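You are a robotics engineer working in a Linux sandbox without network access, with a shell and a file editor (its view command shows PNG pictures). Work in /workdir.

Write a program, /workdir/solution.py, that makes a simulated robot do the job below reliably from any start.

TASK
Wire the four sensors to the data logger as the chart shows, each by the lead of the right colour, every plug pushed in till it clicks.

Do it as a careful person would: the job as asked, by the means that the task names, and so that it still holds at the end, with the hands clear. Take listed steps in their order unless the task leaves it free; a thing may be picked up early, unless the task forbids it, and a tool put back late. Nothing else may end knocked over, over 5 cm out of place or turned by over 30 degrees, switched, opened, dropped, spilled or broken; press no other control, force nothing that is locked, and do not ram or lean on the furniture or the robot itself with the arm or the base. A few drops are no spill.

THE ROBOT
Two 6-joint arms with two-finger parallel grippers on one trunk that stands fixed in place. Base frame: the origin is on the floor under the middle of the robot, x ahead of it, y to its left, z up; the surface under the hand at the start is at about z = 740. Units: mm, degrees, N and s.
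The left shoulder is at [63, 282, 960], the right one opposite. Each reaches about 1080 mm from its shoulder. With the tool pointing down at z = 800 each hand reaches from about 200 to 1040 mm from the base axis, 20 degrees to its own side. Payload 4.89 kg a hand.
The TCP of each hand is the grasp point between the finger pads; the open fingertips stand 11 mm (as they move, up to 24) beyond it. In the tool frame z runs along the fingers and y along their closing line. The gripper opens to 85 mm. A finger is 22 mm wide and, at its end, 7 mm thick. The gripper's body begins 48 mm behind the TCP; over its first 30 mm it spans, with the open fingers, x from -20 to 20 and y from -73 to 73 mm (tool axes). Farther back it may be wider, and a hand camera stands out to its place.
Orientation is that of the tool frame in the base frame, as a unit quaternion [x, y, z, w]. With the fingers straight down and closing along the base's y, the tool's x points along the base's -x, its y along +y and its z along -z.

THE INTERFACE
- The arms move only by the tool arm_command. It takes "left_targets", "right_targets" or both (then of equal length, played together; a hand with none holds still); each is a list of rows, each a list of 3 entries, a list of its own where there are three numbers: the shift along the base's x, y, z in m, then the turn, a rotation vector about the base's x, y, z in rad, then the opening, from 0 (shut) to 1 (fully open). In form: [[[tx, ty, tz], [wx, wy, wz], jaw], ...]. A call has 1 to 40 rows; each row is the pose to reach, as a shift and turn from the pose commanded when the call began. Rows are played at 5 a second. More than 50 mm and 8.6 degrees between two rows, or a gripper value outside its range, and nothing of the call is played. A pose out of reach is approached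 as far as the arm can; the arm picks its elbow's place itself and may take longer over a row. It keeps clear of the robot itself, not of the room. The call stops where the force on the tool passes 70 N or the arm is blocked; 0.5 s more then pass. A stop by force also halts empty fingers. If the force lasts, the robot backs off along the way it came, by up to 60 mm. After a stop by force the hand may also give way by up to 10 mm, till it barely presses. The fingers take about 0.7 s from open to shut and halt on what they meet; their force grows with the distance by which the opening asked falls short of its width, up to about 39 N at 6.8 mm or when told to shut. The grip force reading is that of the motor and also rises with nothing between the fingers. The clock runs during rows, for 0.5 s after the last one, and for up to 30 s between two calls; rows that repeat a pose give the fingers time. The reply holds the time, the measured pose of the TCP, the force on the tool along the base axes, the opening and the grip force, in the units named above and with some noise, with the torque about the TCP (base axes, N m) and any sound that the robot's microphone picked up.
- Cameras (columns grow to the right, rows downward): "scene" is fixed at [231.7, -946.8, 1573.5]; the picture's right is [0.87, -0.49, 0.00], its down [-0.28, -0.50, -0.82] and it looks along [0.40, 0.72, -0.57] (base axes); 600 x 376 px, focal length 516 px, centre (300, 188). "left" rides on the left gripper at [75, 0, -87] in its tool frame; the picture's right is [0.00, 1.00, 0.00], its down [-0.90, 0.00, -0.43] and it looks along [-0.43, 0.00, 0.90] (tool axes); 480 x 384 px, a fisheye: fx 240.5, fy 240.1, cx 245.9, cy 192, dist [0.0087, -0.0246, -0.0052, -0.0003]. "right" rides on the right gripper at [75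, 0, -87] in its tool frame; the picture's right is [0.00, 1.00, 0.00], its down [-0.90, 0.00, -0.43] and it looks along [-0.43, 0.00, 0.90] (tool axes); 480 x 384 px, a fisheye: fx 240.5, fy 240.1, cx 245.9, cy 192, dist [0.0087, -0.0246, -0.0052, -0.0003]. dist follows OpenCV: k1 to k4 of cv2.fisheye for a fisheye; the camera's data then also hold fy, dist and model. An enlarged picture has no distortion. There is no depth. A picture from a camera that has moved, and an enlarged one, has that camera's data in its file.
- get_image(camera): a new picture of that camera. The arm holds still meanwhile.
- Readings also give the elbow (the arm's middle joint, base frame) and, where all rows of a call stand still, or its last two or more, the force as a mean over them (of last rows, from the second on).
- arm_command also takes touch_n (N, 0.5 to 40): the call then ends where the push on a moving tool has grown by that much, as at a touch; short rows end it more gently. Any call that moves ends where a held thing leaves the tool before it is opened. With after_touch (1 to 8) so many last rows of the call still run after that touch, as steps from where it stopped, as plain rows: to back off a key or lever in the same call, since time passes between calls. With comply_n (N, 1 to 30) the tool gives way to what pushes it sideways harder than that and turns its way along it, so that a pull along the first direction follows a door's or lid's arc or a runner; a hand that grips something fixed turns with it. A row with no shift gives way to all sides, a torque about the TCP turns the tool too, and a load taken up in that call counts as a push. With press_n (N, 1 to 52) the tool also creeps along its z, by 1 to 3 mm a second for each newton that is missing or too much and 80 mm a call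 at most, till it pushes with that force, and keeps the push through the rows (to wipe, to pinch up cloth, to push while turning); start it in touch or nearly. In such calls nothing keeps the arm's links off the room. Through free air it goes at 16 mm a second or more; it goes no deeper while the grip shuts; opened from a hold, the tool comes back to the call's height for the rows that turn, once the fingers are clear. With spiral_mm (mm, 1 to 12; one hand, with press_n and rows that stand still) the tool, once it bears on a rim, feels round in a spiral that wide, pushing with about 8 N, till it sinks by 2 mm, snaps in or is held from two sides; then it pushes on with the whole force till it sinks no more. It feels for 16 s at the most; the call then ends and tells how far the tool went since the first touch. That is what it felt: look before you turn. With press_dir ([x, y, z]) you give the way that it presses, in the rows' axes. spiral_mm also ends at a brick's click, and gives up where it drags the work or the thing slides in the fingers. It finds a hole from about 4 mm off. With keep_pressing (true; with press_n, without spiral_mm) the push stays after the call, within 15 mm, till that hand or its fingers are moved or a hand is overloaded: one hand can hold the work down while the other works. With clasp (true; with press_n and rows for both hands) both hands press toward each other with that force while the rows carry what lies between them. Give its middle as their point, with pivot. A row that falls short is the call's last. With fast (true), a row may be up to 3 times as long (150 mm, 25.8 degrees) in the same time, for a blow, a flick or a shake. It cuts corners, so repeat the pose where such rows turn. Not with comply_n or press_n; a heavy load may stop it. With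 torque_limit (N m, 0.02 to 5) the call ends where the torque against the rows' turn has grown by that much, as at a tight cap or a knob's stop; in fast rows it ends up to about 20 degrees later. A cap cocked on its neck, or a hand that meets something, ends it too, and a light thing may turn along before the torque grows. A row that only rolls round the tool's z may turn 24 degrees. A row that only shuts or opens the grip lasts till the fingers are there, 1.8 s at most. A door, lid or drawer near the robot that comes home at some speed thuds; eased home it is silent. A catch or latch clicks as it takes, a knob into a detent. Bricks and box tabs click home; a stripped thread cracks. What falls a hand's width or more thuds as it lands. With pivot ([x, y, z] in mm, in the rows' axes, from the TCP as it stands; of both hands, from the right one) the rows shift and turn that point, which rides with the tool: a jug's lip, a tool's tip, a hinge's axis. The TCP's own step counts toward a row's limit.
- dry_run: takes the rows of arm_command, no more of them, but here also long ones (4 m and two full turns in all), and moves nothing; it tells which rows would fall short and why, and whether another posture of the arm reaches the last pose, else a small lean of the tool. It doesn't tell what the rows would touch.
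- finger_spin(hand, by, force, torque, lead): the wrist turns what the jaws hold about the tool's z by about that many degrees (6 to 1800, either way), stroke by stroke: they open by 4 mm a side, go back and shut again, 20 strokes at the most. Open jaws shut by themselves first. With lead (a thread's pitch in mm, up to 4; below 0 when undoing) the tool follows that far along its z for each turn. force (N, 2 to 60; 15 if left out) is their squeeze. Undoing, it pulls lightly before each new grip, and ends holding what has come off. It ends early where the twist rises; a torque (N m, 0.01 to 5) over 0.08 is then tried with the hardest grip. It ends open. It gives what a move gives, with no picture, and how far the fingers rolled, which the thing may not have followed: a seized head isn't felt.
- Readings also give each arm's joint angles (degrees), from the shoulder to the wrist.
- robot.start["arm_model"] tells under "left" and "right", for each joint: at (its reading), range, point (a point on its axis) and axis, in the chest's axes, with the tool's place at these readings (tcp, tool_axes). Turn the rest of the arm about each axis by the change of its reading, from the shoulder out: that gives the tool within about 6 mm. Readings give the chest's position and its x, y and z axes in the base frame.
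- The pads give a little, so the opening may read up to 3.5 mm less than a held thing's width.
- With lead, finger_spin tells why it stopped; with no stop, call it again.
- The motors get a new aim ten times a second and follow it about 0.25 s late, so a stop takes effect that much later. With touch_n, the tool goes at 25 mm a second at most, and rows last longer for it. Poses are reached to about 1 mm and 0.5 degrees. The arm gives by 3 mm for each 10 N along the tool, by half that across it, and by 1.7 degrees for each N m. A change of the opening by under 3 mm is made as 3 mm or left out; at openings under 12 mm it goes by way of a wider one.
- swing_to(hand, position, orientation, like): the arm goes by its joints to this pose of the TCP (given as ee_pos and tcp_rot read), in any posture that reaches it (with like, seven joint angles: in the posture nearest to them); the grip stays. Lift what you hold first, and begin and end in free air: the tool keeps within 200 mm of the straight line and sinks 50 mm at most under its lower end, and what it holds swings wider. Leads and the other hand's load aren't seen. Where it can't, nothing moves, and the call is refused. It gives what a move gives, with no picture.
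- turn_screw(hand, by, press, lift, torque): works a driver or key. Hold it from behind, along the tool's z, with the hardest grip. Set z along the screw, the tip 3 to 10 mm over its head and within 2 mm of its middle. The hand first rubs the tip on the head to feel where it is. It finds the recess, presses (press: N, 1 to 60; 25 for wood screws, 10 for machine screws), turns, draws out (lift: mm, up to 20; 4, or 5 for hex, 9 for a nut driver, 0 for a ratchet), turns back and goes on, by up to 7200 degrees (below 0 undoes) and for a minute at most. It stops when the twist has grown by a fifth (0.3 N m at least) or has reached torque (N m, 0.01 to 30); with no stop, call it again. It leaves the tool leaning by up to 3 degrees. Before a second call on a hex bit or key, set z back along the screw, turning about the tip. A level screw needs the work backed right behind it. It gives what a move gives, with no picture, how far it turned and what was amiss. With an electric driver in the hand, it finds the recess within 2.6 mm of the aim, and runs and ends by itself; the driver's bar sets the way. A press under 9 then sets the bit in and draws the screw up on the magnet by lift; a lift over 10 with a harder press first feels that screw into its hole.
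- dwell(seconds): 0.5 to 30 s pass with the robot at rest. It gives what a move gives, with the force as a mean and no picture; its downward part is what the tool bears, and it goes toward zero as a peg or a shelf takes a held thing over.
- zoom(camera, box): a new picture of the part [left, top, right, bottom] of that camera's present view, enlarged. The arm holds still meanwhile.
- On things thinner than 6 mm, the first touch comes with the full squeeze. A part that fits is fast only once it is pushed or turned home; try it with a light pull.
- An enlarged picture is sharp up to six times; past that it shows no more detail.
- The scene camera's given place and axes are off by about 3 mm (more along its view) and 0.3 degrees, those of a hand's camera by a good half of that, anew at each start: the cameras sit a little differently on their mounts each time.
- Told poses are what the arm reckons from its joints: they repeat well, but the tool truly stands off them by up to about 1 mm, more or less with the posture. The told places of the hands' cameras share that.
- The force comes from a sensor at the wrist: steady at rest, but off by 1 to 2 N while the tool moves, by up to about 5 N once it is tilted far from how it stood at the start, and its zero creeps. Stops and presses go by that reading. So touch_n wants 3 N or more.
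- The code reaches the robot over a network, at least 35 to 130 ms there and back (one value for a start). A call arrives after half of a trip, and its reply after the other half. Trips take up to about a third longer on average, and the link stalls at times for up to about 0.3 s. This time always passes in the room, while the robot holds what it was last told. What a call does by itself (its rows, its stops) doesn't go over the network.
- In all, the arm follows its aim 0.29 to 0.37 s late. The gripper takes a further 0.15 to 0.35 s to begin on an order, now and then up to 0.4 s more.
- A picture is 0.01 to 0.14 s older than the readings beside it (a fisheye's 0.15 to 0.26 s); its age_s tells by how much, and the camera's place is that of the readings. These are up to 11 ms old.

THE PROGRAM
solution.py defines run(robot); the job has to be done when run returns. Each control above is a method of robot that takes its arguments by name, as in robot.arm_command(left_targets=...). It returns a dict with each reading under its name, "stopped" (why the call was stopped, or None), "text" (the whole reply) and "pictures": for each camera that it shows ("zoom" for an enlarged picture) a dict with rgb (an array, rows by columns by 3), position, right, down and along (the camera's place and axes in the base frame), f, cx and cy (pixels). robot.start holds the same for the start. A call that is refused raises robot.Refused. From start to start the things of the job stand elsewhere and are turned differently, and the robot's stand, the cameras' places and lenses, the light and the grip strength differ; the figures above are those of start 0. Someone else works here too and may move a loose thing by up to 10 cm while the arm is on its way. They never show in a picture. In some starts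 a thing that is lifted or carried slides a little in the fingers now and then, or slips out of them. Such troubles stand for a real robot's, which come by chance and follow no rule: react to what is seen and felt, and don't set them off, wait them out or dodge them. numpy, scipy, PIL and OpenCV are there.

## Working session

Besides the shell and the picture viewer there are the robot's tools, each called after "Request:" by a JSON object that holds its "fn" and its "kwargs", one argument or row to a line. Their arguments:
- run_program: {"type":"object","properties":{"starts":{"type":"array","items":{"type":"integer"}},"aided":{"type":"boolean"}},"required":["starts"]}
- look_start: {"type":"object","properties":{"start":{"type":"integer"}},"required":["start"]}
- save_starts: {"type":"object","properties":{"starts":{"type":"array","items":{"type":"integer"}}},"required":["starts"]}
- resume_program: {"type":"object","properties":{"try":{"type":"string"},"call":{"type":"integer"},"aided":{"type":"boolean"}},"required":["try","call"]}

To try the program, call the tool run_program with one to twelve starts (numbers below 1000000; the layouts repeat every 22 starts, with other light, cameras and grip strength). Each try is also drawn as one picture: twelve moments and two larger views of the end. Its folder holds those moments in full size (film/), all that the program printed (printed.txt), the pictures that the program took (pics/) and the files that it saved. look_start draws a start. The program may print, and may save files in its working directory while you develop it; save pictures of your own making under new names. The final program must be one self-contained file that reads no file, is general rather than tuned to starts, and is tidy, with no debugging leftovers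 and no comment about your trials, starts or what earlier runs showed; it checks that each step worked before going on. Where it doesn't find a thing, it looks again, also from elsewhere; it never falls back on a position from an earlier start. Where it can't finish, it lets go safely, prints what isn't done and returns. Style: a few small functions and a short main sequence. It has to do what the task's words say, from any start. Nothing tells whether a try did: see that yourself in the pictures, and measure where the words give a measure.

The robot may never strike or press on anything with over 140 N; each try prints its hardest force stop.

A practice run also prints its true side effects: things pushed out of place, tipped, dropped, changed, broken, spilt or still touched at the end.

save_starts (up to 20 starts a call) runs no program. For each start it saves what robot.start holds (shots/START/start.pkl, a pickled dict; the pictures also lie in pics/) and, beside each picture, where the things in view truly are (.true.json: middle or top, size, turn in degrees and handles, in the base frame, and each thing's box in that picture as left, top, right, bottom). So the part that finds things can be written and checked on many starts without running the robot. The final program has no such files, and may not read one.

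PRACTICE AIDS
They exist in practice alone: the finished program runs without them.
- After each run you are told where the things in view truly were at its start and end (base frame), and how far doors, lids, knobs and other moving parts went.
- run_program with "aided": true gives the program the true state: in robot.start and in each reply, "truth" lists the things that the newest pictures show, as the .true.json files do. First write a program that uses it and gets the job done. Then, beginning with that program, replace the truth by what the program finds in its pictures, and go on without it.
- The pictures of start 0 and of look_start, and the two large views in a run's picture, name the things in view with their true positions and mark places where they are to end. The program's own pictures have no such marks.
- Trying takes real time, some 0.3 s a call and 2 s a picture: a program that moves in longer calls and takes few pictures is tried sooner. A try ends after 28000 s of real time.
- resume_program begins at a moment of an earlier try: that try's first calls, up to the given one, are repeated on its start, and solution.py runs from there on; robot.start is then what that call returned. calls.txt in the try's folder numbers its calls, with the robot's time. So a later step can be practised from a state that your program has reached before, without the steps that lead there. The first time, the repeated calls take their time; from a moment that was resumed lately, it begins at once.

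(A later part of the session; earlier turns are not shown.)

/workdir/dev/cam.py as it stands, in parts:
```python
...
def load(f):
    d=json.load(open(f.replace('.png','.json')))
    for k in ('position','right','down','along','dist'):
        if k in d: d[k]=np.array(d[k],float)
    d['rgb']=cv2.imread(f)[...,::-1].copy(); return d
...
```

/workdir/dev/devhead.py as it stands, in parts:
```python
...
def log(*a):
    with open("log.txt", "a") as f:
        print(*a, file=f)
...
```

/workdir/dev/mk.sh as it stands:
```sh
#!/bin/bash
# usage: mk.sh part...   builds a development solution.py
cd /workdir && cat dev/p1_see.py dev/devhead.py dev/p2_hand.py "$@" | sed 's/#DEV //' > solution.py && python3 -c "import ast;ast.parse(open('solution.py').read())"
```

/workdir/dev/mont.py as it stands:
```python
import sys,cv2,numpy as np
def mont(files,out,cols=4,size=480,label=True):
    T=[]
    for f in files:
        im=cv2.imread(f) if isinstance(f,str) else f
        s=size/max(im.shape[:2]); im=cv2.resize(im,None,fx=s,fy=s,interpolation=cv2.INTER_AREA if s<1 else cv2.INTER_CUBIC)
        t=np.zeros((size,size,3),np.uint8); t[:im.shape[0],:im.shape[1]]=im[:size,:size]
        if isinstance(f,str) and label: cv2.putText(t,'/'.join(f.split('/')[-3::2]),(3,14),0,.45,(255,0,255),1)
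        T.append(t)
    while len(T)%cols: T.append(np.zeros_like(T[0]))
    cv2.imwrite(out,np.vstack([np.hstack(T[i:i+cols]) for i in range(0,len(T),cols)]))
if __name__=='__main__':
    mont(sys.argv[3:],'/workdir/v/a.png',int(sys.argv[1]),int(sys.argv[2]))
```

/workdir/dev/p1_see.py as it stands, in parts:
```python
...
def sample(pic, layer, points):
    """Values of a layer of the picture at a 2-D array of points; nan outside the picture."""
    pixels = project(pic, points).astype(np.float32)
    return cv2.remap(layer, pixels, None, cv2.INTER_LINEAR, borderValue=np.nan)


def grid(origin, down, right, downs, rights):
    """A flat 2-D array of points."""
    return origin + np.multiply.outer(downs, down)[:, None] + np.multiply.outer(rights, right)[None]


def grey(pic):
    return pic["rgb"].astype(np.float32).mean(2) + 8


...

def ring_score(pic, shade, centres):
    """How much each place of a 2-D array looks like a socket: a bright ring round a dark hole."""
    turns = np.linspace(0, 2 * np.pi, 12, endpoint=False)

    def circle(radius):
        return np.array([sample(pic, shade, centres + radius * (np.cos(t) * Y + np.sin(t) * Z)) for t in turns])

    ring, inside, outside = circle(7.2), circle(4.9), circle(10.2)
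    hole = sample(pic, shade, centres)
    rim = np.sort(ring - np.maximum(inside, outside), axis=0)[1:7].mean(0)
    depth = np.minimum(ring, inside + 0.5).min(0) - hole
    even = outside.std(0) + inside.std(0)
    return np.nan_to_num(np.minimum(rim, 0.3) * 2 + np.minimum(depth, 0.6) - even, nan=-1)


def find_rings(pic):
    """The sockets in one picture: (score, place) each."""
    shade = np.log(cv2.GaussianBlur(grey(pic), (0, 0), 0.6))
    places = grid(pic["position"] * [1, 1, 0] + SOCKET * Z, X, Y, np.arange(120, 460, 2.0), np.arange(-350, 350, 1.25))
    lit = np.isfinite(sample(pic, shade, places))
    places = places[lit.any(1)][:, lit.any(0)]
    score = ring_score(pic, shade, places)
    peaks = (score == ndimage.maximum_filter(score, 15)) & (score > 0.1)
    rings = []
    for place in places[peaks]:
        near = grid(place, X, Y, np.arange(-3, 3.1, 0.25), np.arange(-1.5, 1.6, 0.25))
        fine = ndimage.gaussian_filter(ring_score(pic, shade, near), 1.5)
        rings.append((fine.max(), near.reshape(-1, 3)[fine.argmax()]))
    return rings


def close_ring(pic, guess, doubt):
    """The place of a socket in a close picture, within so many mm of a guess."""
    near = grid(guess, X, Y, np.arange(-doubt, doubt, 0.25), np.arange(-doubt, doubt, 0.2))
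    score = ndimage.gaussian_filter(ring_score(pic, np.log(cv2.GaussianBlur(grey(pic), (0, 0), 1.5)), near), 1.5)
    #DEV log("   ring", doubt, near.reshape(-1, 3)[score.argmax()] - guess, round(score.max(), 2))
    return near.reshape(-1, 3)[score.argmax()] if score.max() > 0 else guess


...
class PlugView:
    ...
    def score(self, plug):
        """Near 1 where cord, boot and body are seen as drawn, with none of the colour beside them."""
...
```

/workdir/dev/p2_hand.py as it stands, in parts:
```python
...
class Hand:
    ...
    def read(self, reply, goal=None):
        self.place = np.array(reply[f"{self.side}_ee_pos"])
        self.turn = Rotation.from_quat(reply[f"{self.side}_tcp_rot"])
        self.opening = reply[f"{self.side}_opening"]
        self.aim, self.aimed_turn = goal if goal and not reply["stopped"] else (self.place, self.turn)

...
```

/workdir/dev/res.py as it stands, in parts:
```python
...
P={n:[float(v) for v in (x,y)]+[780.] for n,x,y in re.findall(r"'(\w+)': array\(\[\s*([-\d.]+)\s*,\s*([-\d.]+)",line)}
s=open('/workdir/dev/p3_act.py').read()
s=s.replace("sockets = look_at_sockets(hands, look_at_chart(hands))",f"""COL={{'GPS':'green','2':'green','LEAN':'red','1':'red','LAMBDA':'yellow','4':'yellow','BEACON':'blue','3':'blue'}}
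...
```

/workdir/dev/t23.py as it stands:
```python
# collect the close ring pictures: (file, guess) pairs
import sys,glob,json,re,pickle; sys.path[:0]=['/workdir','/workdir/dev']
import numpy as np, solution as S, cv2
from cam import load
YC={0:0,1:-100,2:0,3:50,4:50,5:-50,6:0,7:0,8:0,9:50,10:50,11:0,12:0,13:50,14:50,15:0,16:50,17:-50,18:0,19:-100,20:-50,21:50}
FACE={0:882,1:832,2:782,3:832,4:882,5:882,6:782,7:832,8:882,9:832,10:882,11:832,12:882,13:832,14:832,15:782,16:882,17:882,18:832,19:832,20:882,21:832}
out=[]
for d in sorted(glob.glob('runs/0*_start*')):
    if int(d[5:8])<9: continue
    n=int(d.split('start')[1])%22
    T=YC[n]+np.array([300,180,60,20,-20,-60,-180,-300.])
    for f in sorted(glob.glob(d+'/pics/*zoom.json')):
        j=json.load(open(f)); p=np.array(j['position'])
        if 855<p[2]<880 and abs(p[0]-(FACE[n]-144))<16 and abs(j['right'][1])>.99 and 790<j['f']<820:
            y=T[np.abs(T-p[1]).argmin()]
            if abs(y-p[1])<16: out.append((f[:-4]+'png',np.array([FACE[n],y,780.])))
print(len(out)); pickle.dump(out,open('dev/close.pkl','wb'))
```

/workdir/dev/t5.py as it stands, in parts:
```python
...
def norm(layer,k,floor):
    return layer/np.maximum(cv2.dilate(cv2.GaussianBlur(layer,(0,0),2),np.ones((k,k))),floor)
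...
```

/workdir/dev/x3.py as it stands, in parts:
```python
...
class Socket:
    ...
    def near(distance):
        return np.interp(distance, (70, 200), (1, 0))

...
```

Request:
{"fn": "run_program", "kwargs": {
  "starts": [110,120,300,301,302,303,304,305,306,307,308,309]
}}

```text
start 110: the program ran to its end; ended at 42 s after 33 calls; force stops 0; side effects: none; picture: runs/023_start110/film.png
truly, at the start (base frame, mm): green lead middle [574.0, 156.0, 742.0]; green plug middle [684.0, 269.0, 747.0], turned -67.0 degrees; green plug middle [717.0, 149.0, 747.0], turned -63.0 degrees; red lead middle [617.0, 45.0, 745.0]; red plug middle [761.0, 75.0, 747.0], turned -101.0 degrees; red plug middle [743.0, -31.0, 747.0], turned -98.0 degrees; yellow lead middle [664.0, -41.0, 743.0]; yellow plug middle [817.0, -23.0, 747.0], turned -111.0 degrees; yellow plug middle [767.0, -154.0, 747.0], turned -110.0 degrees; blue lead middle [623.0, -273.0, 743.0]; blue plug middle [768.0, -223.0, 747.0], turned -98.0 degrees; blue plug middle [748.0, -362.0, 747.0], turned -98.0 degrees
truly, at the end (base frame, mm): green lead middle [574.0, 156.0, 742.0]; green plug middle [684.0, 269.0, 747.0], turned -67.0 degrees; green plug middle [717.0, 149.0, 747.0], turned -63.0 degrees; red lead middle [617.0, 45.0, 745.0]; red plug middle [761.0, 75.0, 747.0], turned -101.0 degrees; red plug middle [743.0, -31.0, 747.0], turned -98.0 degrees; yellow lead middle [664.0, -41.0, 743.0]; yellow plug middle [817.0, -23.0, 747.0], turned -111.0 degrees; yellow plug middle [767.0, -154.0, 747.0], turned -110.0 degrees; blue lead middle [623.0, -273.0, 743.0]; blue plug middle [768.0, -223.0, 747.0], turned -98.0 degrees; blue plug middle [748.0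, -362.0, 747.0], turned -98.0 degrees
Not wired: GPS, LEAN, 1, 2, 3, 4, LAMBDA, BEACON.

start 120: the program ran to its end; ended at 40 s after 33 calls; force stops 0; side effects: none; picture: runs/023_start120/film.png
truly, at the start (base frame, mm): green lead middle [637.0, 300.0, 744.0]; green plug middle [753.0, 403.0, 747.0], turned -76.0 degrees; green plug middle [785.0, 269.0, 747.0], turned -77.0 degrees; red lead middle [636.0, 177.0, 745.0]; red plug middle [798.0, 165.0, 747.0], turned -118.0 degrees; red plug middle [706.0, 43.0, 747.0], turned -122.0 degrees; yellow lead middle [656.0, 31.0, 743.0]; yellow plug middle [794.0, 98.0, 747.0], turned -95.0 degrees; yellow plug middle [790.0, -46.0, 747.0], turned -94.0 degrees; blue lead middle [588.0, -225.0, 742.0]; blue plug middle [715.0, -140.0, 747.0], turned -84.0 degrees; blue plug middle [731.0, -279.0, 747.0], turned -84.0 degrees
truly, at the end (base frame, mm): green lead middle [637.0, 300.0, 744.0]; green plug middle [753.0, 403.0, 747.0], turned -76.0 degrees; green plug middle [785.0, 269.0, 747.0], turned -77.0 degrees; red lead middle [636.0, 177.0, 745.0]; red plug middle [798.0, 165.0, 747.0], turned -118.0 degrees; red plug middle [706.0, 43.0, 747.0], turned -122.0 degrees; yellow lead middle [656.0, 31.0, 743.0]; yellow plug middle [794.0, 98.0, 747.0], turned -95.0 degrees; yellow plug middle [790.0, -46.0, 747.0], turned -94.0 degrees; blue lead middle [588.0, -225.0, 742.0]; blue plug middle [715.0, -140.0, 747.0], turned -84.0 degrees; blue plug middle [731.0, -279.0, 747.0], turned -84.0 degrees
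Not wired: GPS, LEAN, 1, 2, 3, 4, LAMBDA, BEACON.

start 300: the program ran to its end; ended at 40 s after 33 calls; force stops 0; side effects: none; picture: runs/023_start300/film.png
truly, at the start (base frame, mm): green lead middle [641.0, 191.0, 744.0]; green plug middle [749.0, 303.0, 747.0], turned -69.0 degrees; green plug middle [790.0, 171.0, 747.0], turned -72.0 degrees; red lead middle [642.0, 251.0, 744.0]; red plug middle [795.0, 239.0, 747.0], turned -121.0 degrees; red plug middle [723.0, 119.0, 747.0], turned -124.0 degrees; yellow lead middle [608.0, 48.0, 744.0]; yellow plug middle [758.0, 17.0, 747.0], turned -129.0 degrees; yellow plug middle [669.0, -92.0, 747.0], turned -129.0 degrees; blue lead middle [624.0, -310.0, 743.0]; blue plug middle [731.0, -201.0, 747.0], turned -72.0 degrees; blue plug middle [776.0, -333.0, 747.0], turned -71.0 degrees
truly, at the end (base frame, mm): green lead middle [641.0, 191.0, 744.0]; green plug middle [749.0, 303.0, 747.0], turned -69.0 degrees; green plug middle [790.0, 171.0, 747.0], turned -72.0 degrees; red lead middle [642.0, 251.0, 744.0]; red plug middle [795.0, 239.0, 747.0], turned -121.0 degrees; red plug middle [723.0, 119.0, 747.0], turned -124.0 degrees; yellow lead middle [608.0, 48.0, 744.0]; yellow plug middle [758.0, 17.0, 747.0], turned -129.0 degrees; yellow plug middle [669.0, -92.0, 747.0], turned -129.0 degrees; blue lead middle [624.0, -310.0, 743.0]; blue plug middle [731.0, -201.0, 747.0], turned -72.0 degrees; blue plug middle [776.0, -333.0, 747.0], turned -71.0 degrees
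Not wired: GPS, LEAN, 1, 2, 3, 4, LAMBDA, BEACON.

start 301: the program ran to its end; ended at 42 s after 33 calls; force stops 0; side effects: none; picture: runs/023_start301/film.png
truly, at the start (base frame, mm): green lead middle [502.0, 352.0, 743.0]; green plug middle [655.0, 347.0, 747.0], turned -119.0 degrees; green plug middle [587.0, 224.0, 747.0], turned -119.0 degrees; red lead middle [559.0, 50.0, 743.0]; red plug middle [674.0, 151.0, 747.0], turned -76.0 degrees; red plug middle [708.0, 16.0, 747.0], turned -76.0 degrees; yellow lead middle [605.0, -112.0, 744.0]; yellow plug middle [742.0, -42.0, 747.0], turned -90.0 degrees; yellow plug middle [741.0, -182.0, 747.0], turned -90.0 degrees; blue lead middle [492.0, -127.0, 743.0]; blue plug middle [645.0, -113.0, 747.0], turned -112.0 degrees; blue plug middle [593.0, -243.0, 747.0], turned -112.0 degrees
truly, at the end (base frame, mm): green lead middle [502.0, 352.0, 743.0]; green plug middle [655.0, 347.0, 747.0], turned -119.0 degrees; green plug middle [587.0, 224.0, 747.0], turned -119.0 degrees; red lead middle [559.0, 50.0, 743.0]; red plug middle [674.0, 151.0, 747.0], turned -76.0 degrees; red plug middle [708.0, 16.0, 747.0], turned -76.0 degrees; yellow lead middle [605.0, -112.0, 744.0]; yellow plug middle [742.0, -42.0, 747.0], turned -90.0 degrees; yellow plug middle [741.0, -182.0, 747.0], turned -90.0 degrees; blue lead middle [492.0, -127.0, 743.0]; blue plug middle [645.0, -113.0, 747.0], turned -112.0 degrees; blue plug middle [593.0, -243.0, 747.0], turned -112.0 degrees
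Not wired: GPS, LEAN, 1, 2, 3, 4, LAMBDA, BEACON.

start 302: the program ran to its end; ended at 40 s after 33 calls; force stops 0; side effects: none; picture: runs/023_start302/film.png
truly, at the start (base frame, mm): green lead middle [682.0, 351.0, 743.0]; green plug middle [828.0, 410.0, 747.0], turned -91.0 degrees; green plug middle [809.0, 281.0, 747.0], turned -91.0 degrees; red lead middle [663.0, 222.0, 745.0]; red plug middle [811.0, 186.0, 747.0], turned -126.0 degrees; red plug middle [732.0, 87.0, 747.0], turned -130.0 degrees; yellow lead middle [673.0, 90.0, 744.0]; yellow plug middle [819.0, 116.0, 747.0], turned -109.0 degrees; yellow plug middle [787.0, -21.0, 747.0], turned -111.0 degrees; blue lead middle [710.0, -229.0, 743.0]; blue plug middle [838.0, -145.0, 747.0], turned -84.0 degrees; blue plug middle [853.0, -284.0, 747.0], turned -84.0 degrees
truly, at the end (base frame, mm): green lead middle [682.0, 351.0, 743.0]; green plug middle [828.0, 410.0, 747.0], turned -91.0 degrees; green plug middle [809.0, 281.0, 747.0], turned -91.0 degrees; red lead middle [663.0, 222.0, 745.0]; red plug middle [811.0, 186.0, 747.0], turned -126.0 degrees; red plug middle [732.0, 87.0, 747.0], turned -130.0 degrees; yellow lead middle [673.0, 90.0, 744.0]; yellow plug middle [819.0, 116.0, 747.0], turned -109.0 degrees; yellow plug middle [787.0, -21.0, 747.0], turned -111.0 degrees; blue lead middle [710.0, -229.0, 743.0]; blue plug middle [838.0, -145.0, 747.0], turned -84.0 degrees; blue plug middle [853.0, -284.0, 747.0], turned -84.0 degrees
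Not wired: GPS, LEAN, 1, 2, 3, 4, LAMBDA, BEACON.

start 303: the program ran to its end; ended at 40 s after 33 calls; force stops 0; side effects: none; picture: runs/023_start303/film.png
truly, at the start (base frame, mm): green lead middle [581.0, 192.0, 742.0]; green plug middle [697.0, 292.0, 747.0], turned -76.0 degrees; green plug middle [730.0, 156.0, 747.0], turned -76.0 degrees; red lead middle [634.0, -116.0, 743.0]; red plug middle [723.0, -4.0, 747.0], turned -73.0 degrees; red plug middle [799.0, -130.0, 747.0], turned -69.0 degrees; yellow lead middle [618.0, -140.0, 744.0]; yellow plug middle [755.0, -76.0, 747.0], turned -88.0 degrees; yellow plug middle [754.0, -202.0, 747.0], turned -90.0 degrees; blue lead middle [653.0, -312.0, 743.0]; blue plug middle [801.0, -274.0, 747.0], turned -103.0 degrees; blue plug middle [771.0, -410.0, 747.0], turned -103.0 degrees
truly, at the end (base frame, mm): green lead middle [581.0, 192.0, 742.0]; green plug middle [697.0, 292.0, 747.0], turned -76.0 degrees; green plug middle [730.0, 156.0, 747.0], turned -76.0 degrees; red lead middle [634.0, -116.0, 743.0]; red plug middle [723.0, -4.0, 747.0], turned -73.0 degrees; red plug middle [799.0, -130.0, 747.0], turned -69.0 degrees; yellow lead middle [618.0, -140.0, 744.0]; yellow plug middle [755.0, -76.0, 747.0], turned -88.0 degrees; yellow plug middle [754.0, -202.0, 747.0], turned -90.0 degrees; blue lead middle [653.0, -312.0, 743.0]; blue plug middle [801.0, -274.0, 747.0], turned -103.0 degrees; blue plug middle [771.0, -410.0, 747.0], turned -103.0 degrees
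Not wired: GPS, LEAN, 1, 2, 3, 4, LAMBDA, BEACON.

start 304: the program ran to its end; ended at 43 s after 33 calls; force stops 0; side effects: none; picture: runs/023_start304/film.png
truly, at the start (base frame, mm): green lead middle [649.0, 129.0, 743.0]; green plug middle [749.0, 245.0, 747.0], turned -68.0 degrees; green plug middle [801.0, 115.0, 747.0], turned -68.0 degrees; red lead middle [577.0, 74.0, 744.0]; red plug middle [704.0, 160.0, 747.0], turned -82.0 degrees; red plug middle [721.0, 22.0, 747.0], turned -83.0 degrees; yellow lead middle [637.0, -110.0, 743.0]; yellow plug middle [771.0, -43.0, 747.0], turned -88.0 degrees; yellow plug middle [776.0, -183.0, 747.0], turned -88.0 degrees; blue lead middle [505.0, -259.0, 739.0]; blue plug middle [644.0, -195.0, 747.0], turned -93.0 degrees; blue plug middle [638.0, -335.0, 747.0], turned -93.0 degrees
truly, at the end (base frame, mm): green lead middle [649.0, 129.0, 743.0]; green plug middle [749.0, 245.0, 747.0], turned -68.0 degrees; green plug middle [801.0, 115.0, 747.0], turned -68.0 degrees; red lead middle [577.0, 74.0, 744.0]; red plug middle [704.0, 160.0, 747.0], turned -82.0 degrees; red plug middle [721.0, 22.0, 747.0], turned -83.0 degrees; yellow lead middle [637.0, -110.0, 743.0]; yellow plug middle [771.0, -43.0, 747.0], turned -88.0 degrees; yellow plug middle [776.0, -183.0, 747.0], turned -88.0 degrees; blue lead middle [505.0, -259.0, 739.0]; blue plug middle [644.0, -195.0, 747.0], turned -93.0 degrees; blue plug middle [638.0, -335.0, 747.0], turned -93.0 degrees
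Not wired: GPS, LEAN, 1, 2, 3, 4, LAMBDA, BEACON.

start 305: the program ran to its end; ended at 43 s after 33 calls; force stops 0; side effects: none; picture: runs/023_start305/film.png
truly, at the start (base frame, mm): green lead middle [534.0, 170.0, 742.0]; green plug middle [660.0, 258.0, 747.0], turned -82.0 degrees; green plug middle [679.0, 119.0, 747.0], turned -82.0 degrees; red lead middle [642.0, -100.0, 743.0]; red plug middle [777.0, -32.0, 747.0], turned -89.0 degrees; red plug middle [780.0, -172.0, 747.0], turned -88.0 degrees; yellow lead middle [611.0, -218.0, 745.0]; yellow plug middle [737.0, -133.0, 747.0], turned -87.0 degrees; yellow plug middle [756.0, -273.0, 747.0], turned -82.0 degrees; blue lead middle [555.0, -341.0, 743.0]; blue plug middle [640.0, -213.0, 747.0], turned -59.0 degrees; blue plug middle [708.0, -335.0, 747.0], turned -60.0 degrees
truly, at the end (base frame, mm): green lead middle [534.0, 170.0, 742.0]; green plug middle [660.0, 258.0, 747.0], turned -82.0 degrees; green plug middle [679.0, 119.0, 747.0], turned -82.0 degrees; red lead middle [642.0, -100.0, 743.0]; red plug middle [777.0, -32.0, 747.0], turned -89.0 degrees; red plug middle [780.0, -172.0, 747.0], turned -88.0 degrees; yellow lead middle [611.0, -218.0, 745.0]; yellow plug middle [737.0, -133.0, 747.0], turned -87.0 degrees; yellow plug middle [756.0, -273.0, 747.0], turned -82.0 degrees; blue lead middle [555.0, -341.0, 743.0]; blue plug middle [640.0, -213.0, 747.0], turned -59.0 degrees; blue plug middle [708.0, -335.0, 747.0], turned -60.0 degrees
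Not wired: GPS, LEAN, 1, 2, 3, 4, LAMBDA, BEACON.

start 306: the program ran to its end; ended at 40 s after 34 calls; force stops 0; side effects: none; picture: runs/023_start306/film.png
truly, at the start (base frame, mm): green lead middle [688.0, 73.0, 743.0]; green plug middle [788.0, 184.0, 747.0], turned -67.0 degrees; green plug middle [844.0, 56.0, 747.0], turned -66.0 degrees; red lead middle [603.0, -77.0, 744.0]; red plug middle [733.0, 3.0, 747.0], turned -85.0 degrees; red plug middle [745.0, -136.0, 747.0], turned -88.0 degrees; yellow lead middle [643.0, -169.0, 743.0]; yellow plug middle [745.0, -54.0, 747.0], turned -69.0 degrees; yellow plug middle [795.0, -185.0, 747.0], turned -69.0 degrees; blue lead middle [679.0, -407.0, 743.0]; blue plug middle [799.0, -310.0, 747.0], turned -78.0 degrees; blue plug middle [827.0, -448.0, 747.0], turned -78.0 degrees
truly, at the end (base frame, mm): green lead middle [688.0, 73.0, 743.0]; green plug middle [788.0, 184.0, 747.0], turned -67.0 degrees; green plug middle [844.0, 56.0, 747.0], turned -66.0 degrees; red lead middle [603.0, -77.0, 744.0]; red plug middle [733.0, 3.0, 747.0], turned -85.0 degrees; red plug middle [745.0, -136.0, 747.0], turned -88.0 degrees; yellow lead middle [643.0, -169.0, 743.0]; yellow plug middle [745.0, -54.0, 747.0], turned -69.0 degrees; yellow plug middle [795.0, -185.0, 747.0], turned -69.0 degrees; blue lead middle [679.0, -407.0, 743.0]; blue plug middle [799.0, -310.0, 747.0], turned -78.0 degrees; blue plug middle [827.0, -448.0, 747.0], turned -78.0 degrees
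Not wired: GPS, LEAN, 1, 2, 3, 4, LAMBDA, BEACON.

start 307: the program ran to its end; ended at 39 s after 34 calls; force stops 0; side effects: none; picture: runs/023_start307/film.png
truly, at the start (base frame, mm): green lead middle [537.0, 179.0, 743.0]; green plug middle [622.0, 307.0, 747.0], turned -60.0 degrees; green plug middle [691.0, 185.0, 747.0], turned -61.0 degrees; red lead middle [650.0, 150.0, 743.0]; red plug middle [785.0, 222.0, 747.0], turned -89.0 degrees; red plug middle [787.0, 82.0, 747.0], turned -89.0 degrees; yellow lead middle [628.0, 7.0, 744.0]; yellow plug middle [713.0, 161.0, 747.0], turned -45.0 degrees; yellow plug middle [767.0, 1.0, 747.0], turned -61.0 degrees; blue lead middle [506.0, -174.0, 739.0]; blue plug middle [600.0, -52.0, 747.0], turned -66.0 degrees; blue plug middle [659.0, -180.0, 747.0], turned -65.0 degrees
truly, at the end (base frame, mm): green lead middle [537.0, 179.0, 743.0]; green plug middle [622.0, 307.0, 747.0], turned -60.0 degrees; green plug middle [691.0, 185.0, 747.0], turned -61.0 degrees; red lead middle [650.0, 150.0, 743.0]; red plug middle [785.0, 222.0, 747.0], turned -89.0 degrees; red plug middle [787.0, 82.0, 747.0], turned -89.0 degrees; yellow lead middle [628.0, 7.0, 744.0]; yellow plug middle [713.0, 161.0, 747.0], turned -45.0 degrees; yellow plug middle [767.0, 1.0, 747.0], turned -61.0 degrees; blue lead middle [506.0, -174.0, 739.0]; blue plug middle [600.0, -52.0, 747.0], turned -66.0 degrees; blue plug middle [659.0, -180.0, 747.0], turned -65.0 degrees
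Not wired: GPS, LEAN, 1, 2, 3, 4, LAMBDA, BEACON.

start 308: the program ran to its end; ended at 40 s after 33 calls; force stops 0; side effects: none; picture: runs/023_start308/film.png
truly, at the start (base frame, mm): green lead middle [574.0, 156.0, 742.0]; green plug middle [684.0, 269.0, 747.0], turned -67.0 degrees; green plug middle [717.0, 149.0, 747.0], turned -63.0 degrees; red lead middle [617.0, 45.0, 745.0]; red plug middle [761.0, 75.0, 747.0], turned -101.0 degrees; red plug middle [743.0, -31.0, 747.0], turned -98.0 degrees; yellow lead middle [664.0, -41.0, 743.0]; yellow plug middle [817.0, -23.0, 747.0], turned -111.0 degrees; yellow plug middle [767.0, -154.0, 747.0], turned -110.0 degrees; blue lead middle [623.0, -273.0, 743.0]; blue plug middle [768.0, -223.0, 747.0], turned -98.0 degrees; blue plug middle [748.0, -362.0, 747.0], turned -98.0 degrees
truly, at the end (base frame, mm): green lead middle [574.0, 156.0, 742.0]; green plug middle [684.0, 269.0, 747.0], turned -67.0 degrees; green plug middle [717.0, 149.0, 747.0], turned -63.0 degrees; red lead middle [617.0, 45.0, 745.0]; red plug middle [761.0, 75.0, 747.0], turned -101.0 degrees; red plug middle [743.0, -31.0, 747.0], turned -98.0 degrees; yellow lead middle [664.0, -41.0, 743.0]; yellow plug middle [817.0, -23.0, 747.0], turned -111.0 degrees; yellow plug middle [767.0, -154.0, 747.0], turned -110.0 degrees; blue lead middle [623.0, -273.0, 743.0]; blue plug middle [768.0, -223.0, 747.0], turned -98.0 degrees; blue plug middle [748.0, -362.0, 747.0], turned -98.0 degrees
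Not wired: GPS, LEAN, 1, 2, 3, 4, LAMBDA, BEACON.

start 309: the program ran to its end; ended at 39 s after 33 calls; force stops 0; side effects: none; picture: runs/023_start309/film.png
truly, at the start (base frame, mm): green lead middle [635.0, 199.0, 743.0]; green plug middle [765.0, 282.0, 747.0], turned -84.0 degrees; green plug middle [778.0, 142.0, 747.0], turned -84.0 degrees; red lead middle [578.0, -83.0, 744.0]; red plug middle [721.0, -20.0, 747.0], turned -92.0 degrees; red plug middle [709.0, -160.0, 747.0], turned -95.0 degrees; yellow lead middle [600.0, -183.0, 744.0]; yellow plug middle [733.0, -115.0, 747.0], turned -87.0 degrees; yellow plug middle [742.0, -254.0, 747.0], turned -95.0 degrees; blue lead middle [622.0, -234.0, 743.0]; blue plug middle [784.0, -212.0, 747.0], turned -110.0 degrees; blue plug middle [718.0, -338.0, 747.0], turned -102.0 degrees
truly, at the end (base frame, mm): green lead middle [635.0, 199.0, 743.0]; green plug middle [765.0, 282.0, 747.0], turned -84.0 degrees; green plug middle [778.0, 142.0, 747.0], turned -84.0 degrees; red lead middle [578.0, -83.0, 744.0]; red plug middle [721.0, -20.0, 747.0], turned -92.0 degrees; red plug middle [709.0, -160.0, 747.0], turned -95.0 degrees; yellow lead middle [600.0, -183.0, 744.0]; yellow plug middle [733.0, -115.0, 747.0], turned -87.0 degrees; yellow plug middle [742.0, -254.0, 747.0], turned -95.0 degrees; blue lead middle [622.0, -234.0, 743.0]; blue plug middle [784.0, -212.0, 747.0], turned -110.0 degrees; blue plug middle [718.0, -338.0, 747.0], turned -102.0 degrees
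Not wired: GPS, LEAN, 1, 2, 3, 4, LAMBDA, BEACON.
```

```bash
cd /workdir; cat > dev/t27.py <<'EOF'
import sys,glob,re,numpy as np
exec(''.join(l for l in open('/workdir/dev/t23.py') if l.startswith(('YC','FACE'))))
for d in sorted(glob.glob(f'/workdir/runs/{sys.argv[1]}_*')):
    n=int(d.split('start')[1])%22; L=open(d+'/log.txt').read()
    m=[l for l in L.split('\n') if l.startswith("{'")]
    if not m: print(d,'none'); continue
    P=np.array([[float(v) for v in x.split(',')] for x in re.findall(r'array\(\[([^\]]*)\]',m[0])])
    T=YC[n]+np.array([300,180,60,20,-20,-60,-180,-300.])
    sc=[float(l.split()[-1]) for l in L.split('\n') if l.startswith('   ring 17')]
    seen=[float(re.search(r'\] \S+ (\S+)',l).group(1)) for l in L.split('\n') if l.startswith('   seen')][:8]
    print(d[-8:],'views',L.split("{'")[0].count('both'),'dx',(P[:,0]-FACE[n]).round(1).tolist(),'dy',(P[:,1]-T).round(1).tolist(),'ring',min(sc),'plug',min(seen),len(seen), ''.join(k[0] for k in re.findall(r"'(\w+)'",m[0])))
EOF
python3 dev/t27.py 023; grep -h 'seen [1-9]' runs/023*/log.txt
```

```text
start110 views 2 dx [-3.6, -3.9, -3.4, -3.4, 3.5, 3.0, 4.2, 3.5] dy [1.8, 2.3, 2.4, 2.5, 0.0, 0.1, -0.3, 0.0] ring 0.48 plug 0.72 8 GL1234LBgrrgbyyb
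start120 views 2 dx [0.0, -1.0, -1.3, -1.0, 1.2, 0.5, 0.5, 0.8] dy [-1.6, -1.2, -0.8, -1.2, -2.1, -1.5, -1.6, -1.4] ring 0.58 plug 0.66 8 GL1234LBgrrgbyyb
start300 views 2 dx [0.9, 1.1, 2.6, 1.6, 7.2, 6.0, 6.2, 6.0] dy [1.2, 1.7, 1.3, 0.9, 0.6, 0.4, 1.0, 0.9] ring 0.07 plug 0.68 8 GL1234LBgrrgbyyb
start301 views 2 dx [1.7, 1.7, 2.0, 2.0, 0.6, 0.4, -0.4, 0.1] dy [-0.8, -1.1, -1.2, -1.5, -0.4, -0.9, -1.0, -1.1] ring 0.58 plug 0.64 8 GL1234LBgrrgbyyb
start302 views 2 dx [5.1, 5.4, 5.5, 5.3, -0.5, -1.9, -1.4, -1.6] dy [-0.8, -0.5, -0.5, -0.8, 0.7, 1.7, 1.4, 1.3] ring 0.7 plug 0.7 8 GL1234LBgrrgbyyb
start303 views 2 dx [1.7, 1.1, 1.0, 0.0, 1.5, 1.5, 0.8, 1.5] dy [-3.8, -3.7, -3.9, -3.6, -0.2, 0.0, -0.6, -0.7] ring 0.69 plug 0.7 8 GL1234LBgrrgbyyb
start304 views 2 dx [0.5, 0.2, 0.9, 0.5, 5.2, 4.0, 4.2, 4.8] dy [-0.2, -0.1, -0.2, 0.0, -0.4, 0.2, -0.8, 0.4] ring 0.49 plug 0.71 8 GL1234LBgrrgbyyb
start305 views 2 dx [3.6, 4.1, 4.4, 4.0, 3.2, 1.8, 3.0, 3.0] dy [-1.1, -0.4, -1.1, -1.2, -0.5, -0.1, -0.1, -0.3] ring 0.58 plug 0.67 8 GL1234LBgrrgbyyb
start306 views 2 dx [4.2, 3.7, 4.0, 3.1, -1.6, -2.6, -2.4, -2.1] dy [0.3, 0.3, 0.1, -0.2, -1.0, -0.5, -0.6, -0.4] ring 0.68 plug 0.68 8 GL1234LBgrrgbyyb
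start307 views 2 dx [4.8, 3.8, 4.0, 4.2, -1.8, -2.3, -2.8, -2.7] dy [-1.4, -0.5, -0.6, -0.4, -0.7, 0.0, -0.1, -0.1] ring 0.15 plug 0.68 8 GL1234LBgrrgbyyb
start308 views 2 dx [2.4, 1.8, 2.3, 1.8, 2.8, 2.3, 2.8, 2.8] dy [1.1, 1.2, 1.3, 0.5, -0.1, 0.6, 1.0, 0.4] ring 0.51 plug 0.69 8 GL1234LBgrrgbyyb
start309 views 2 dx [0.8, 1.8, 2.4, 1.6, 3.1, 3.6, 2.1, 3.1] dy [0.6, 0.7, 0.7, 0.9, -1.3, -0.5, -1.3, -1.1] ring 0.68 plug 0.71 8 GL1234LBgrrgbyyb
```

```bash
cd /workdir && grep -h 'ring 17' runs/023_start300/log.txt runs/023_start307/log.txt | tr '\n' ' '; python3 dev/mont.py 8 190 $(ls runs/023_start300/pics/*zoom.png | tail -8) $(ls runs/023_start307/pics/*zoom.png | tail -8) $(ls runs/023_start110/pics/*zoom.png | tail -8)
```

```text
   ring 17 [0.2 0.2 0. ] 0.73    ring 17 [0.8 0.4 0. ] 0.07    ring 17 [ 2.5 -1.   0. ] 0.7    ring 17 [ 1.5 -1.6  0. ] 0.75    ring 17 [ 4. -2.  0.] 0.69    ring 17 [ 2. -3.  0.] 0.69    ring 17 [ 2.5 -0.6  0. ] 0.93    ring 17 [3.2 1.  0. ] 0.95    ring 17 [-2.2 -2.2  0. ] 0.77    ring 17 [-3.2  0.2  0. ] 0.15    ring 17 [-3.   1.6  0. ] 0.78    ring 17 [-2.8  2.   0. ] 0.82    ring 17 [-8.8  2.   0. ] 0.71    ring 17 [-2.   7.8  0. ] 0.83    ring 17 [-2.8  3.   0. ] 0.87    ring 17 [-3. -1.  0.] 0.88 
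```

View /workdir/v/a.png

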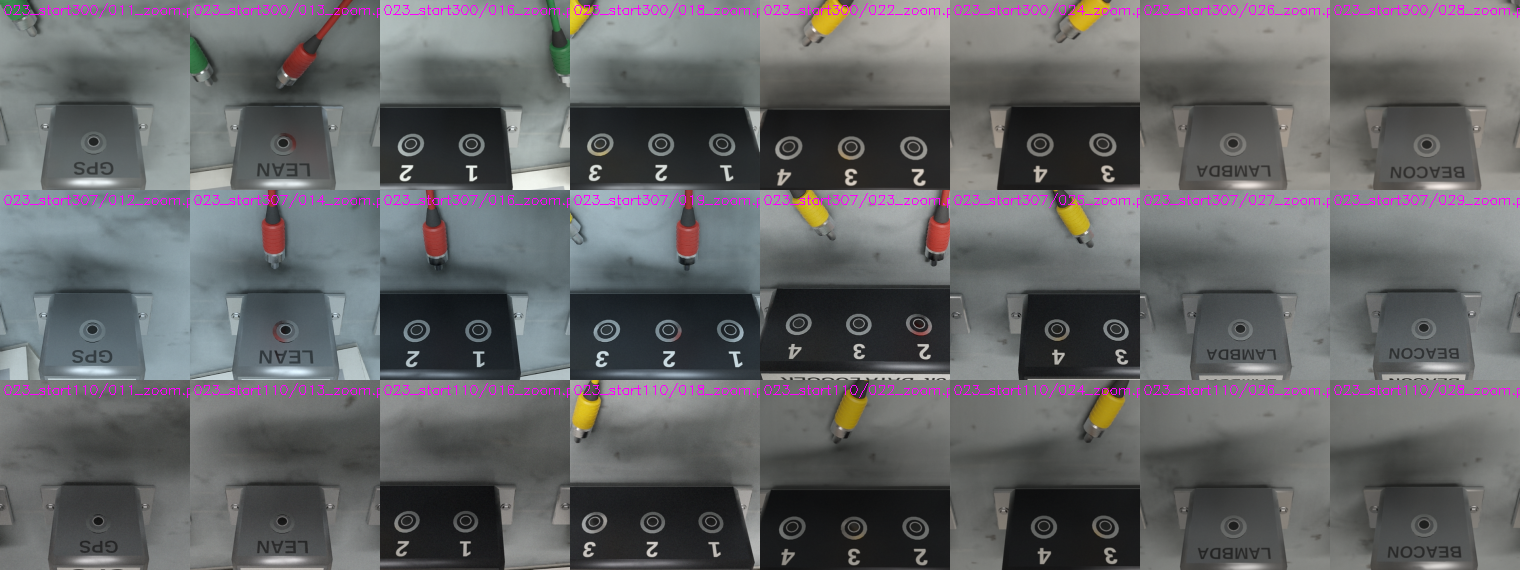

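```bash
cd /workdir && cat > dev/t28.py <<'EOF'
import sys,glob,json,re,pickle; sys.path[:0]=['/workdir','/workdir/dev']
import numpy as np, solution as S, cv2
from cam import load
from scipy import ndimage
from multiprocessing import Pool
exec(''.join(l for l in open('dev/t23.py') if l.startswith(('YC','FACE'))))
C=[(f,T) for f,T in pickle.load(open('dev/close.pkl','rb')) if abs(json.load(open(f[:-3]+'json'))['position'][1]-T[1])<7]
G=[]
for d in sorted(glob.glob('runs/023_*')):
    n=int(d.split('start')[1])%22; T=YC[n]+np.array([300,180,60,20,-20,-60,-180,-300.])
    G+=[(f,np.array([FACE[n],y,780.])) for f,y in zip(sorted(glob.glob(d+'/pics/*zoom.png'))[-8:],T)]
def parts(p,shade,c):
    turns=np.linspace(0,2*np.pi,12,endpoint=False)
    circ=lambda r: np.array([S.sample(p,shade,c+r*(np.cos(t)*S.Y+np.sin(t)*S.Z)) for t in turns])
    return circ(7.2),circ(4.9),circ(10.2),S.sample(p,shade,c)
def old(ring,inside,outside,hole):
    rim=np.sort(ring-np.maximum(inside,outside),axis=0)[1:7].mean(0)
    depth=np.minimum(ring,inside+.5).min(0)-hole
    return np.minimum(rim,.3)*2+np.minimum(depth,.6)-outside.std(0)-inside.std(0)
def new(ring,inside,outside,hole):
    rim=np.clip(ring-np.maximum(inside,outside),-.05,.3)
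    rim=np.sort(rim,axis=0)[:9].mean(0)
    depth=np.sort(np.minimum(ring,inside+.5),axis=0)[2]-hole
    mad=lambda a: np.sort(np.abs(a-np.median(a,axis=0)),axis=0)[:9].mean(0)
    return rim*2+np.minimum(depth,.6)-2*mad(outside)-2*mad(inside)
def go(a):
    f,T,w=a; p=load(f); near=S.grid(T+[2,0,0],S.X,S.Y,np.arange(-w-2,w+2,.5),np.arange(-w,w,.4)); out=[]
    for g in (S.grey(p),p['rgb'].max(2).astype(np.float32)+8):
        P=parts(p,np.log(cv2.GaussianBlur(g,(0,0),1.5)),near)
        for fn in (old,new):
            sc=ndimage.gaussian_filter(np.nan_to_num(fn(*P),nan=-1),.75); b=near.reshape(-1,3)[sc.argmax()]
            far=np.linalg.norm((near-b)*[.65,1,0],axis=2)>2.5
            out.append((sc.max(),sc.max()-sc[far].max(),*(b-T)[:2]))
    return out
with Pool(2) as P:
  for tag,D,w in (('sight',G,17),('line',C,7)):
    R=np.array(P.map(go,[(f,T,w) for f,T in D])); med=np.median(R[:,:,2:],axis=1,keepdims=True)
    for k,nm in enumerate(('old mean','new mean','old max','new max')):
        e=np.abs(R[:,k,2:]-med[:,0])
        print(tag,len(R),nm,'score',np.percentile(R[:,k,0],[0,2,10,50]).round(2).tolist(),'margin',np.percentile(R[:,k,1],[0,2,10,50]).round(2).tolist(),'dev',np.percentile(e[:,0],[90,99,100]).round(2).tolist(),np.percentile(e[:,1],[90,99,100]).round(2).tolist())
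EOF
python3 dev/t28.py
```

```text
sight 96 old mean score [0.07, 0.44, 0.59, 0.75] margin [0.13, 0.36, 0.75, 0.91] dev [0.25, 0.29, 1.0] [0.0, 0.41, 0.6]
sight 96 new mean score [0.35, 0.5, 0.59, 0.76] margin [0.19, 0.21, 0.51, 0.76] dev [0.25, 0.52, 1.0] [0.0, 0.41, 0.6]
sight 96 old max score [0.33, 0.41, 0.62, 0.76] margin [0.36, 0.49, 0.78, 0.91] dev [0.25, 0.5, 0.5] [0.1, 0.4, 0.4]
sight 96 new max score [0.39, 0.5, 0.64, 0.77] margin [0.2, 0.3, 0.5, 0.78] dev [0.25, 0.5, 0.5] [0.0, 0.21, 0.4]
line 427 old mean score [-0.72, -0.03, 0.25, 0.53] margin [0.08, 0.76, 1.18, 1.54] dev [0.25, 0.5, 0.5] [0.2, 0.4, 0.6]
line 427 new mean score [0.04, 0.2, 0.39, 0.62] margin [0.28, 0.39, 0.7, 0.97] dev [0.25, 0.5, 1.0] [0.2, 0.4, 0.6]
line 427 old max score [-0.7, -0.02, 0.23, 0.53] margin [0.07, 0.77, 1.19, 1.54] dev [0.25, 0.5, 0.75] [0.2, 0.4, 0.6]
line 427 new max score [0.04, 0.19, 0.39, 0.63] margin [0.3, 0.39, 0.7, 0.97] dev [0.25, 0.5, 0.75] [0.2, 0.4, 0.6]
```

```bash
cd /workdir && cat > dev/t29.py <<'EOF'
import sys,glob,json,re,pickle; sys.path[:0]=['/workdir','/workdir/dev']
import numpy as np, solution as S, cv2
from cam import load
from multiprocessing import Pool
exec(''.join(l for l in open('dev/t23.py') if l.startswith(('YC','FACE'))))
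runs={}
for d in sorted(glob.glob('runs/*_start*')):
    n=int(d.split('start')[1])
    fs=[f for f in sorted(glob.glob(d+'/pics/*zoom.png'))[:8] if abs(json.load(open(f[:-3]+'json'))['position'][2]-902)<15 and json.load(open(f[:-3]+'json'))['along'][0]>0.9]
    if len(fs)>=4: runs[n]=fs[:4]
g0=S.grey
def go(n):
    T=YC[n%22]+np.array([300,180,60,20,-20,-60,-180,-300.]); out=[]
    for g in (g0,lambda p:p['rgb'].max(2).astype(np.float32)+8):
        S.grey=g; best=np.zeros(8); stray=0
        for f in runs[n]:
            for s,pl in S.find_rings(load(f)):
                k=np.abs(T-pl[1]).argmin()
                if abs(pl[0]-FACE[n%22])<15 and abs(T[k]-pl[1])<17: best[k]=max(best[k],s)
                else: stray=max(stray,s)
        out+=[best.min(),stray]
    return out
with Pool(2) as P: R=np.array(P.map(go,sorted(runs)))
print(len(R)); print(np.percentile(R,[0,5,50,95,100],axis=0).round(2).tolist()); print([(n,r.round(2).tolist()) for n,r in zip(sorted(runs),R) if r[0]<.6])
EOF
python3 dev/t29.py
```

```text
56
[[0.51, 0.05, 0.52, 0.08], [0.54, 0.14, 0.55, 0.14], [0.7, 0.22, 0.7, 0.23], [0.84, 0.37, 0.84, 0.38], [0.86, 0.42, 0.85, 0.4]]
[(2, [0.56, 0.18, 0.6, 0.18]), (3, [0.6, 0.36, 0.61, 0.3]), (15, [0.54, 0.32, 0.52, 0.26]), (17, [0.51, 0.22, 0.55, 0.31]), (18, [0.51, 0.42, 0.54, 0.35]), (24, [0.53, 0.2, 0.52, 0.2]), (28, [0.59, 0.22, 0.59, 0.22]), (111, [0.56, 0.17, 0.56, 0.18])]
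```

```bash
cd /workdir && python3 - <<'EOF'
def sub(path, old, new):
    s=open(path).read(); assert s.count(old)==1,(path,old,s.count(old)); open(path,'w').write(s.replace(old,new))
P1,P2,P3='dev/p1_see.py','dev/p2_hand.py','dev/p3_act.py'
sub(P1,'''def ring_score(pic, shade, centres):''','''def shading(pic, blur):
    """The log of the brightest channel, in which metal stays bright though it mirrors a coloured lead."""
    return np.log(cv2.GaussianBlur(pic["rgb"].max(2).astype(np.float32) + 8, (0, 0), blur))


def ring_score(pic, shade, centres):''')
sub(P1,"shade = np.log(cv2.GaussianBlur(grey(pic), (0, 0), 0.6))","shade = shading(pic, 0.6)")
sub(P1,"ring_score(pic, np.log(cv2.GaussianBlur(grey(pic), (0, 0), 1.5)), near)","ring_score(pic, shading(pic, 1.5), near)")
sub(P1," if score.max() > 0 else guess","")
EOF
dev/mk.sh dev/p3_act.py && python3 dev/smoke.py 022_start111:10: 2>&1 | tail -12; ls runs/022_start111/pics | head -24 | tr '\n' ' '
```

```text
22_start111 10 -> GPS False
   LEAN [720. -17.] bare inf crowd 0 ['lift 5.0', 'lift 39', 'lift 63']
   1 [ 709. -162.] bare inf crowd 33 ['lift 5.0', 'cord 147', 'lift 5.0']
   4 [ 732. -118.] bare 207 crowd 0 ['lift 5.0', 'lift 39', 'lift 63']
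   LAMBDA [ 741. -255.] bare 300 crowd 0 ['lift 5.0', 'lift 39', 'lift 63']
   GPS [764. 280.] bare inf crowd 0 ['lift 5.0', 'lift 39', 'lift 63']
   2 [777. 142.] bare inf crowd 0 ['lift 5.0', 'lift 39', 'lift 63']
   3 [ 782. -214.] bare 276 crowd 0 ['lift 5.0', 'lift 39', 'lift 63']
   BEACON [ 717. -338.] bare 231 crowd 0 ['lift 5.0', 'lift 39', 'lift 63']
000_left.json 000_left.png 000_right.json 000_right.png 000_scene.json 000_scene.png 002_zoom.json 002_zoom.png 005_zoom.json 005_zoom.png 006_zoom.json 006_zoom.png 007_zoom.json 007_zoom.png 008_zoom.json 008_zoom.png 010_left.json 010_left.png 011_right.json 011_right.png 017_left.json 017_left.png 023_zoom.json 023_zoom.png 
```

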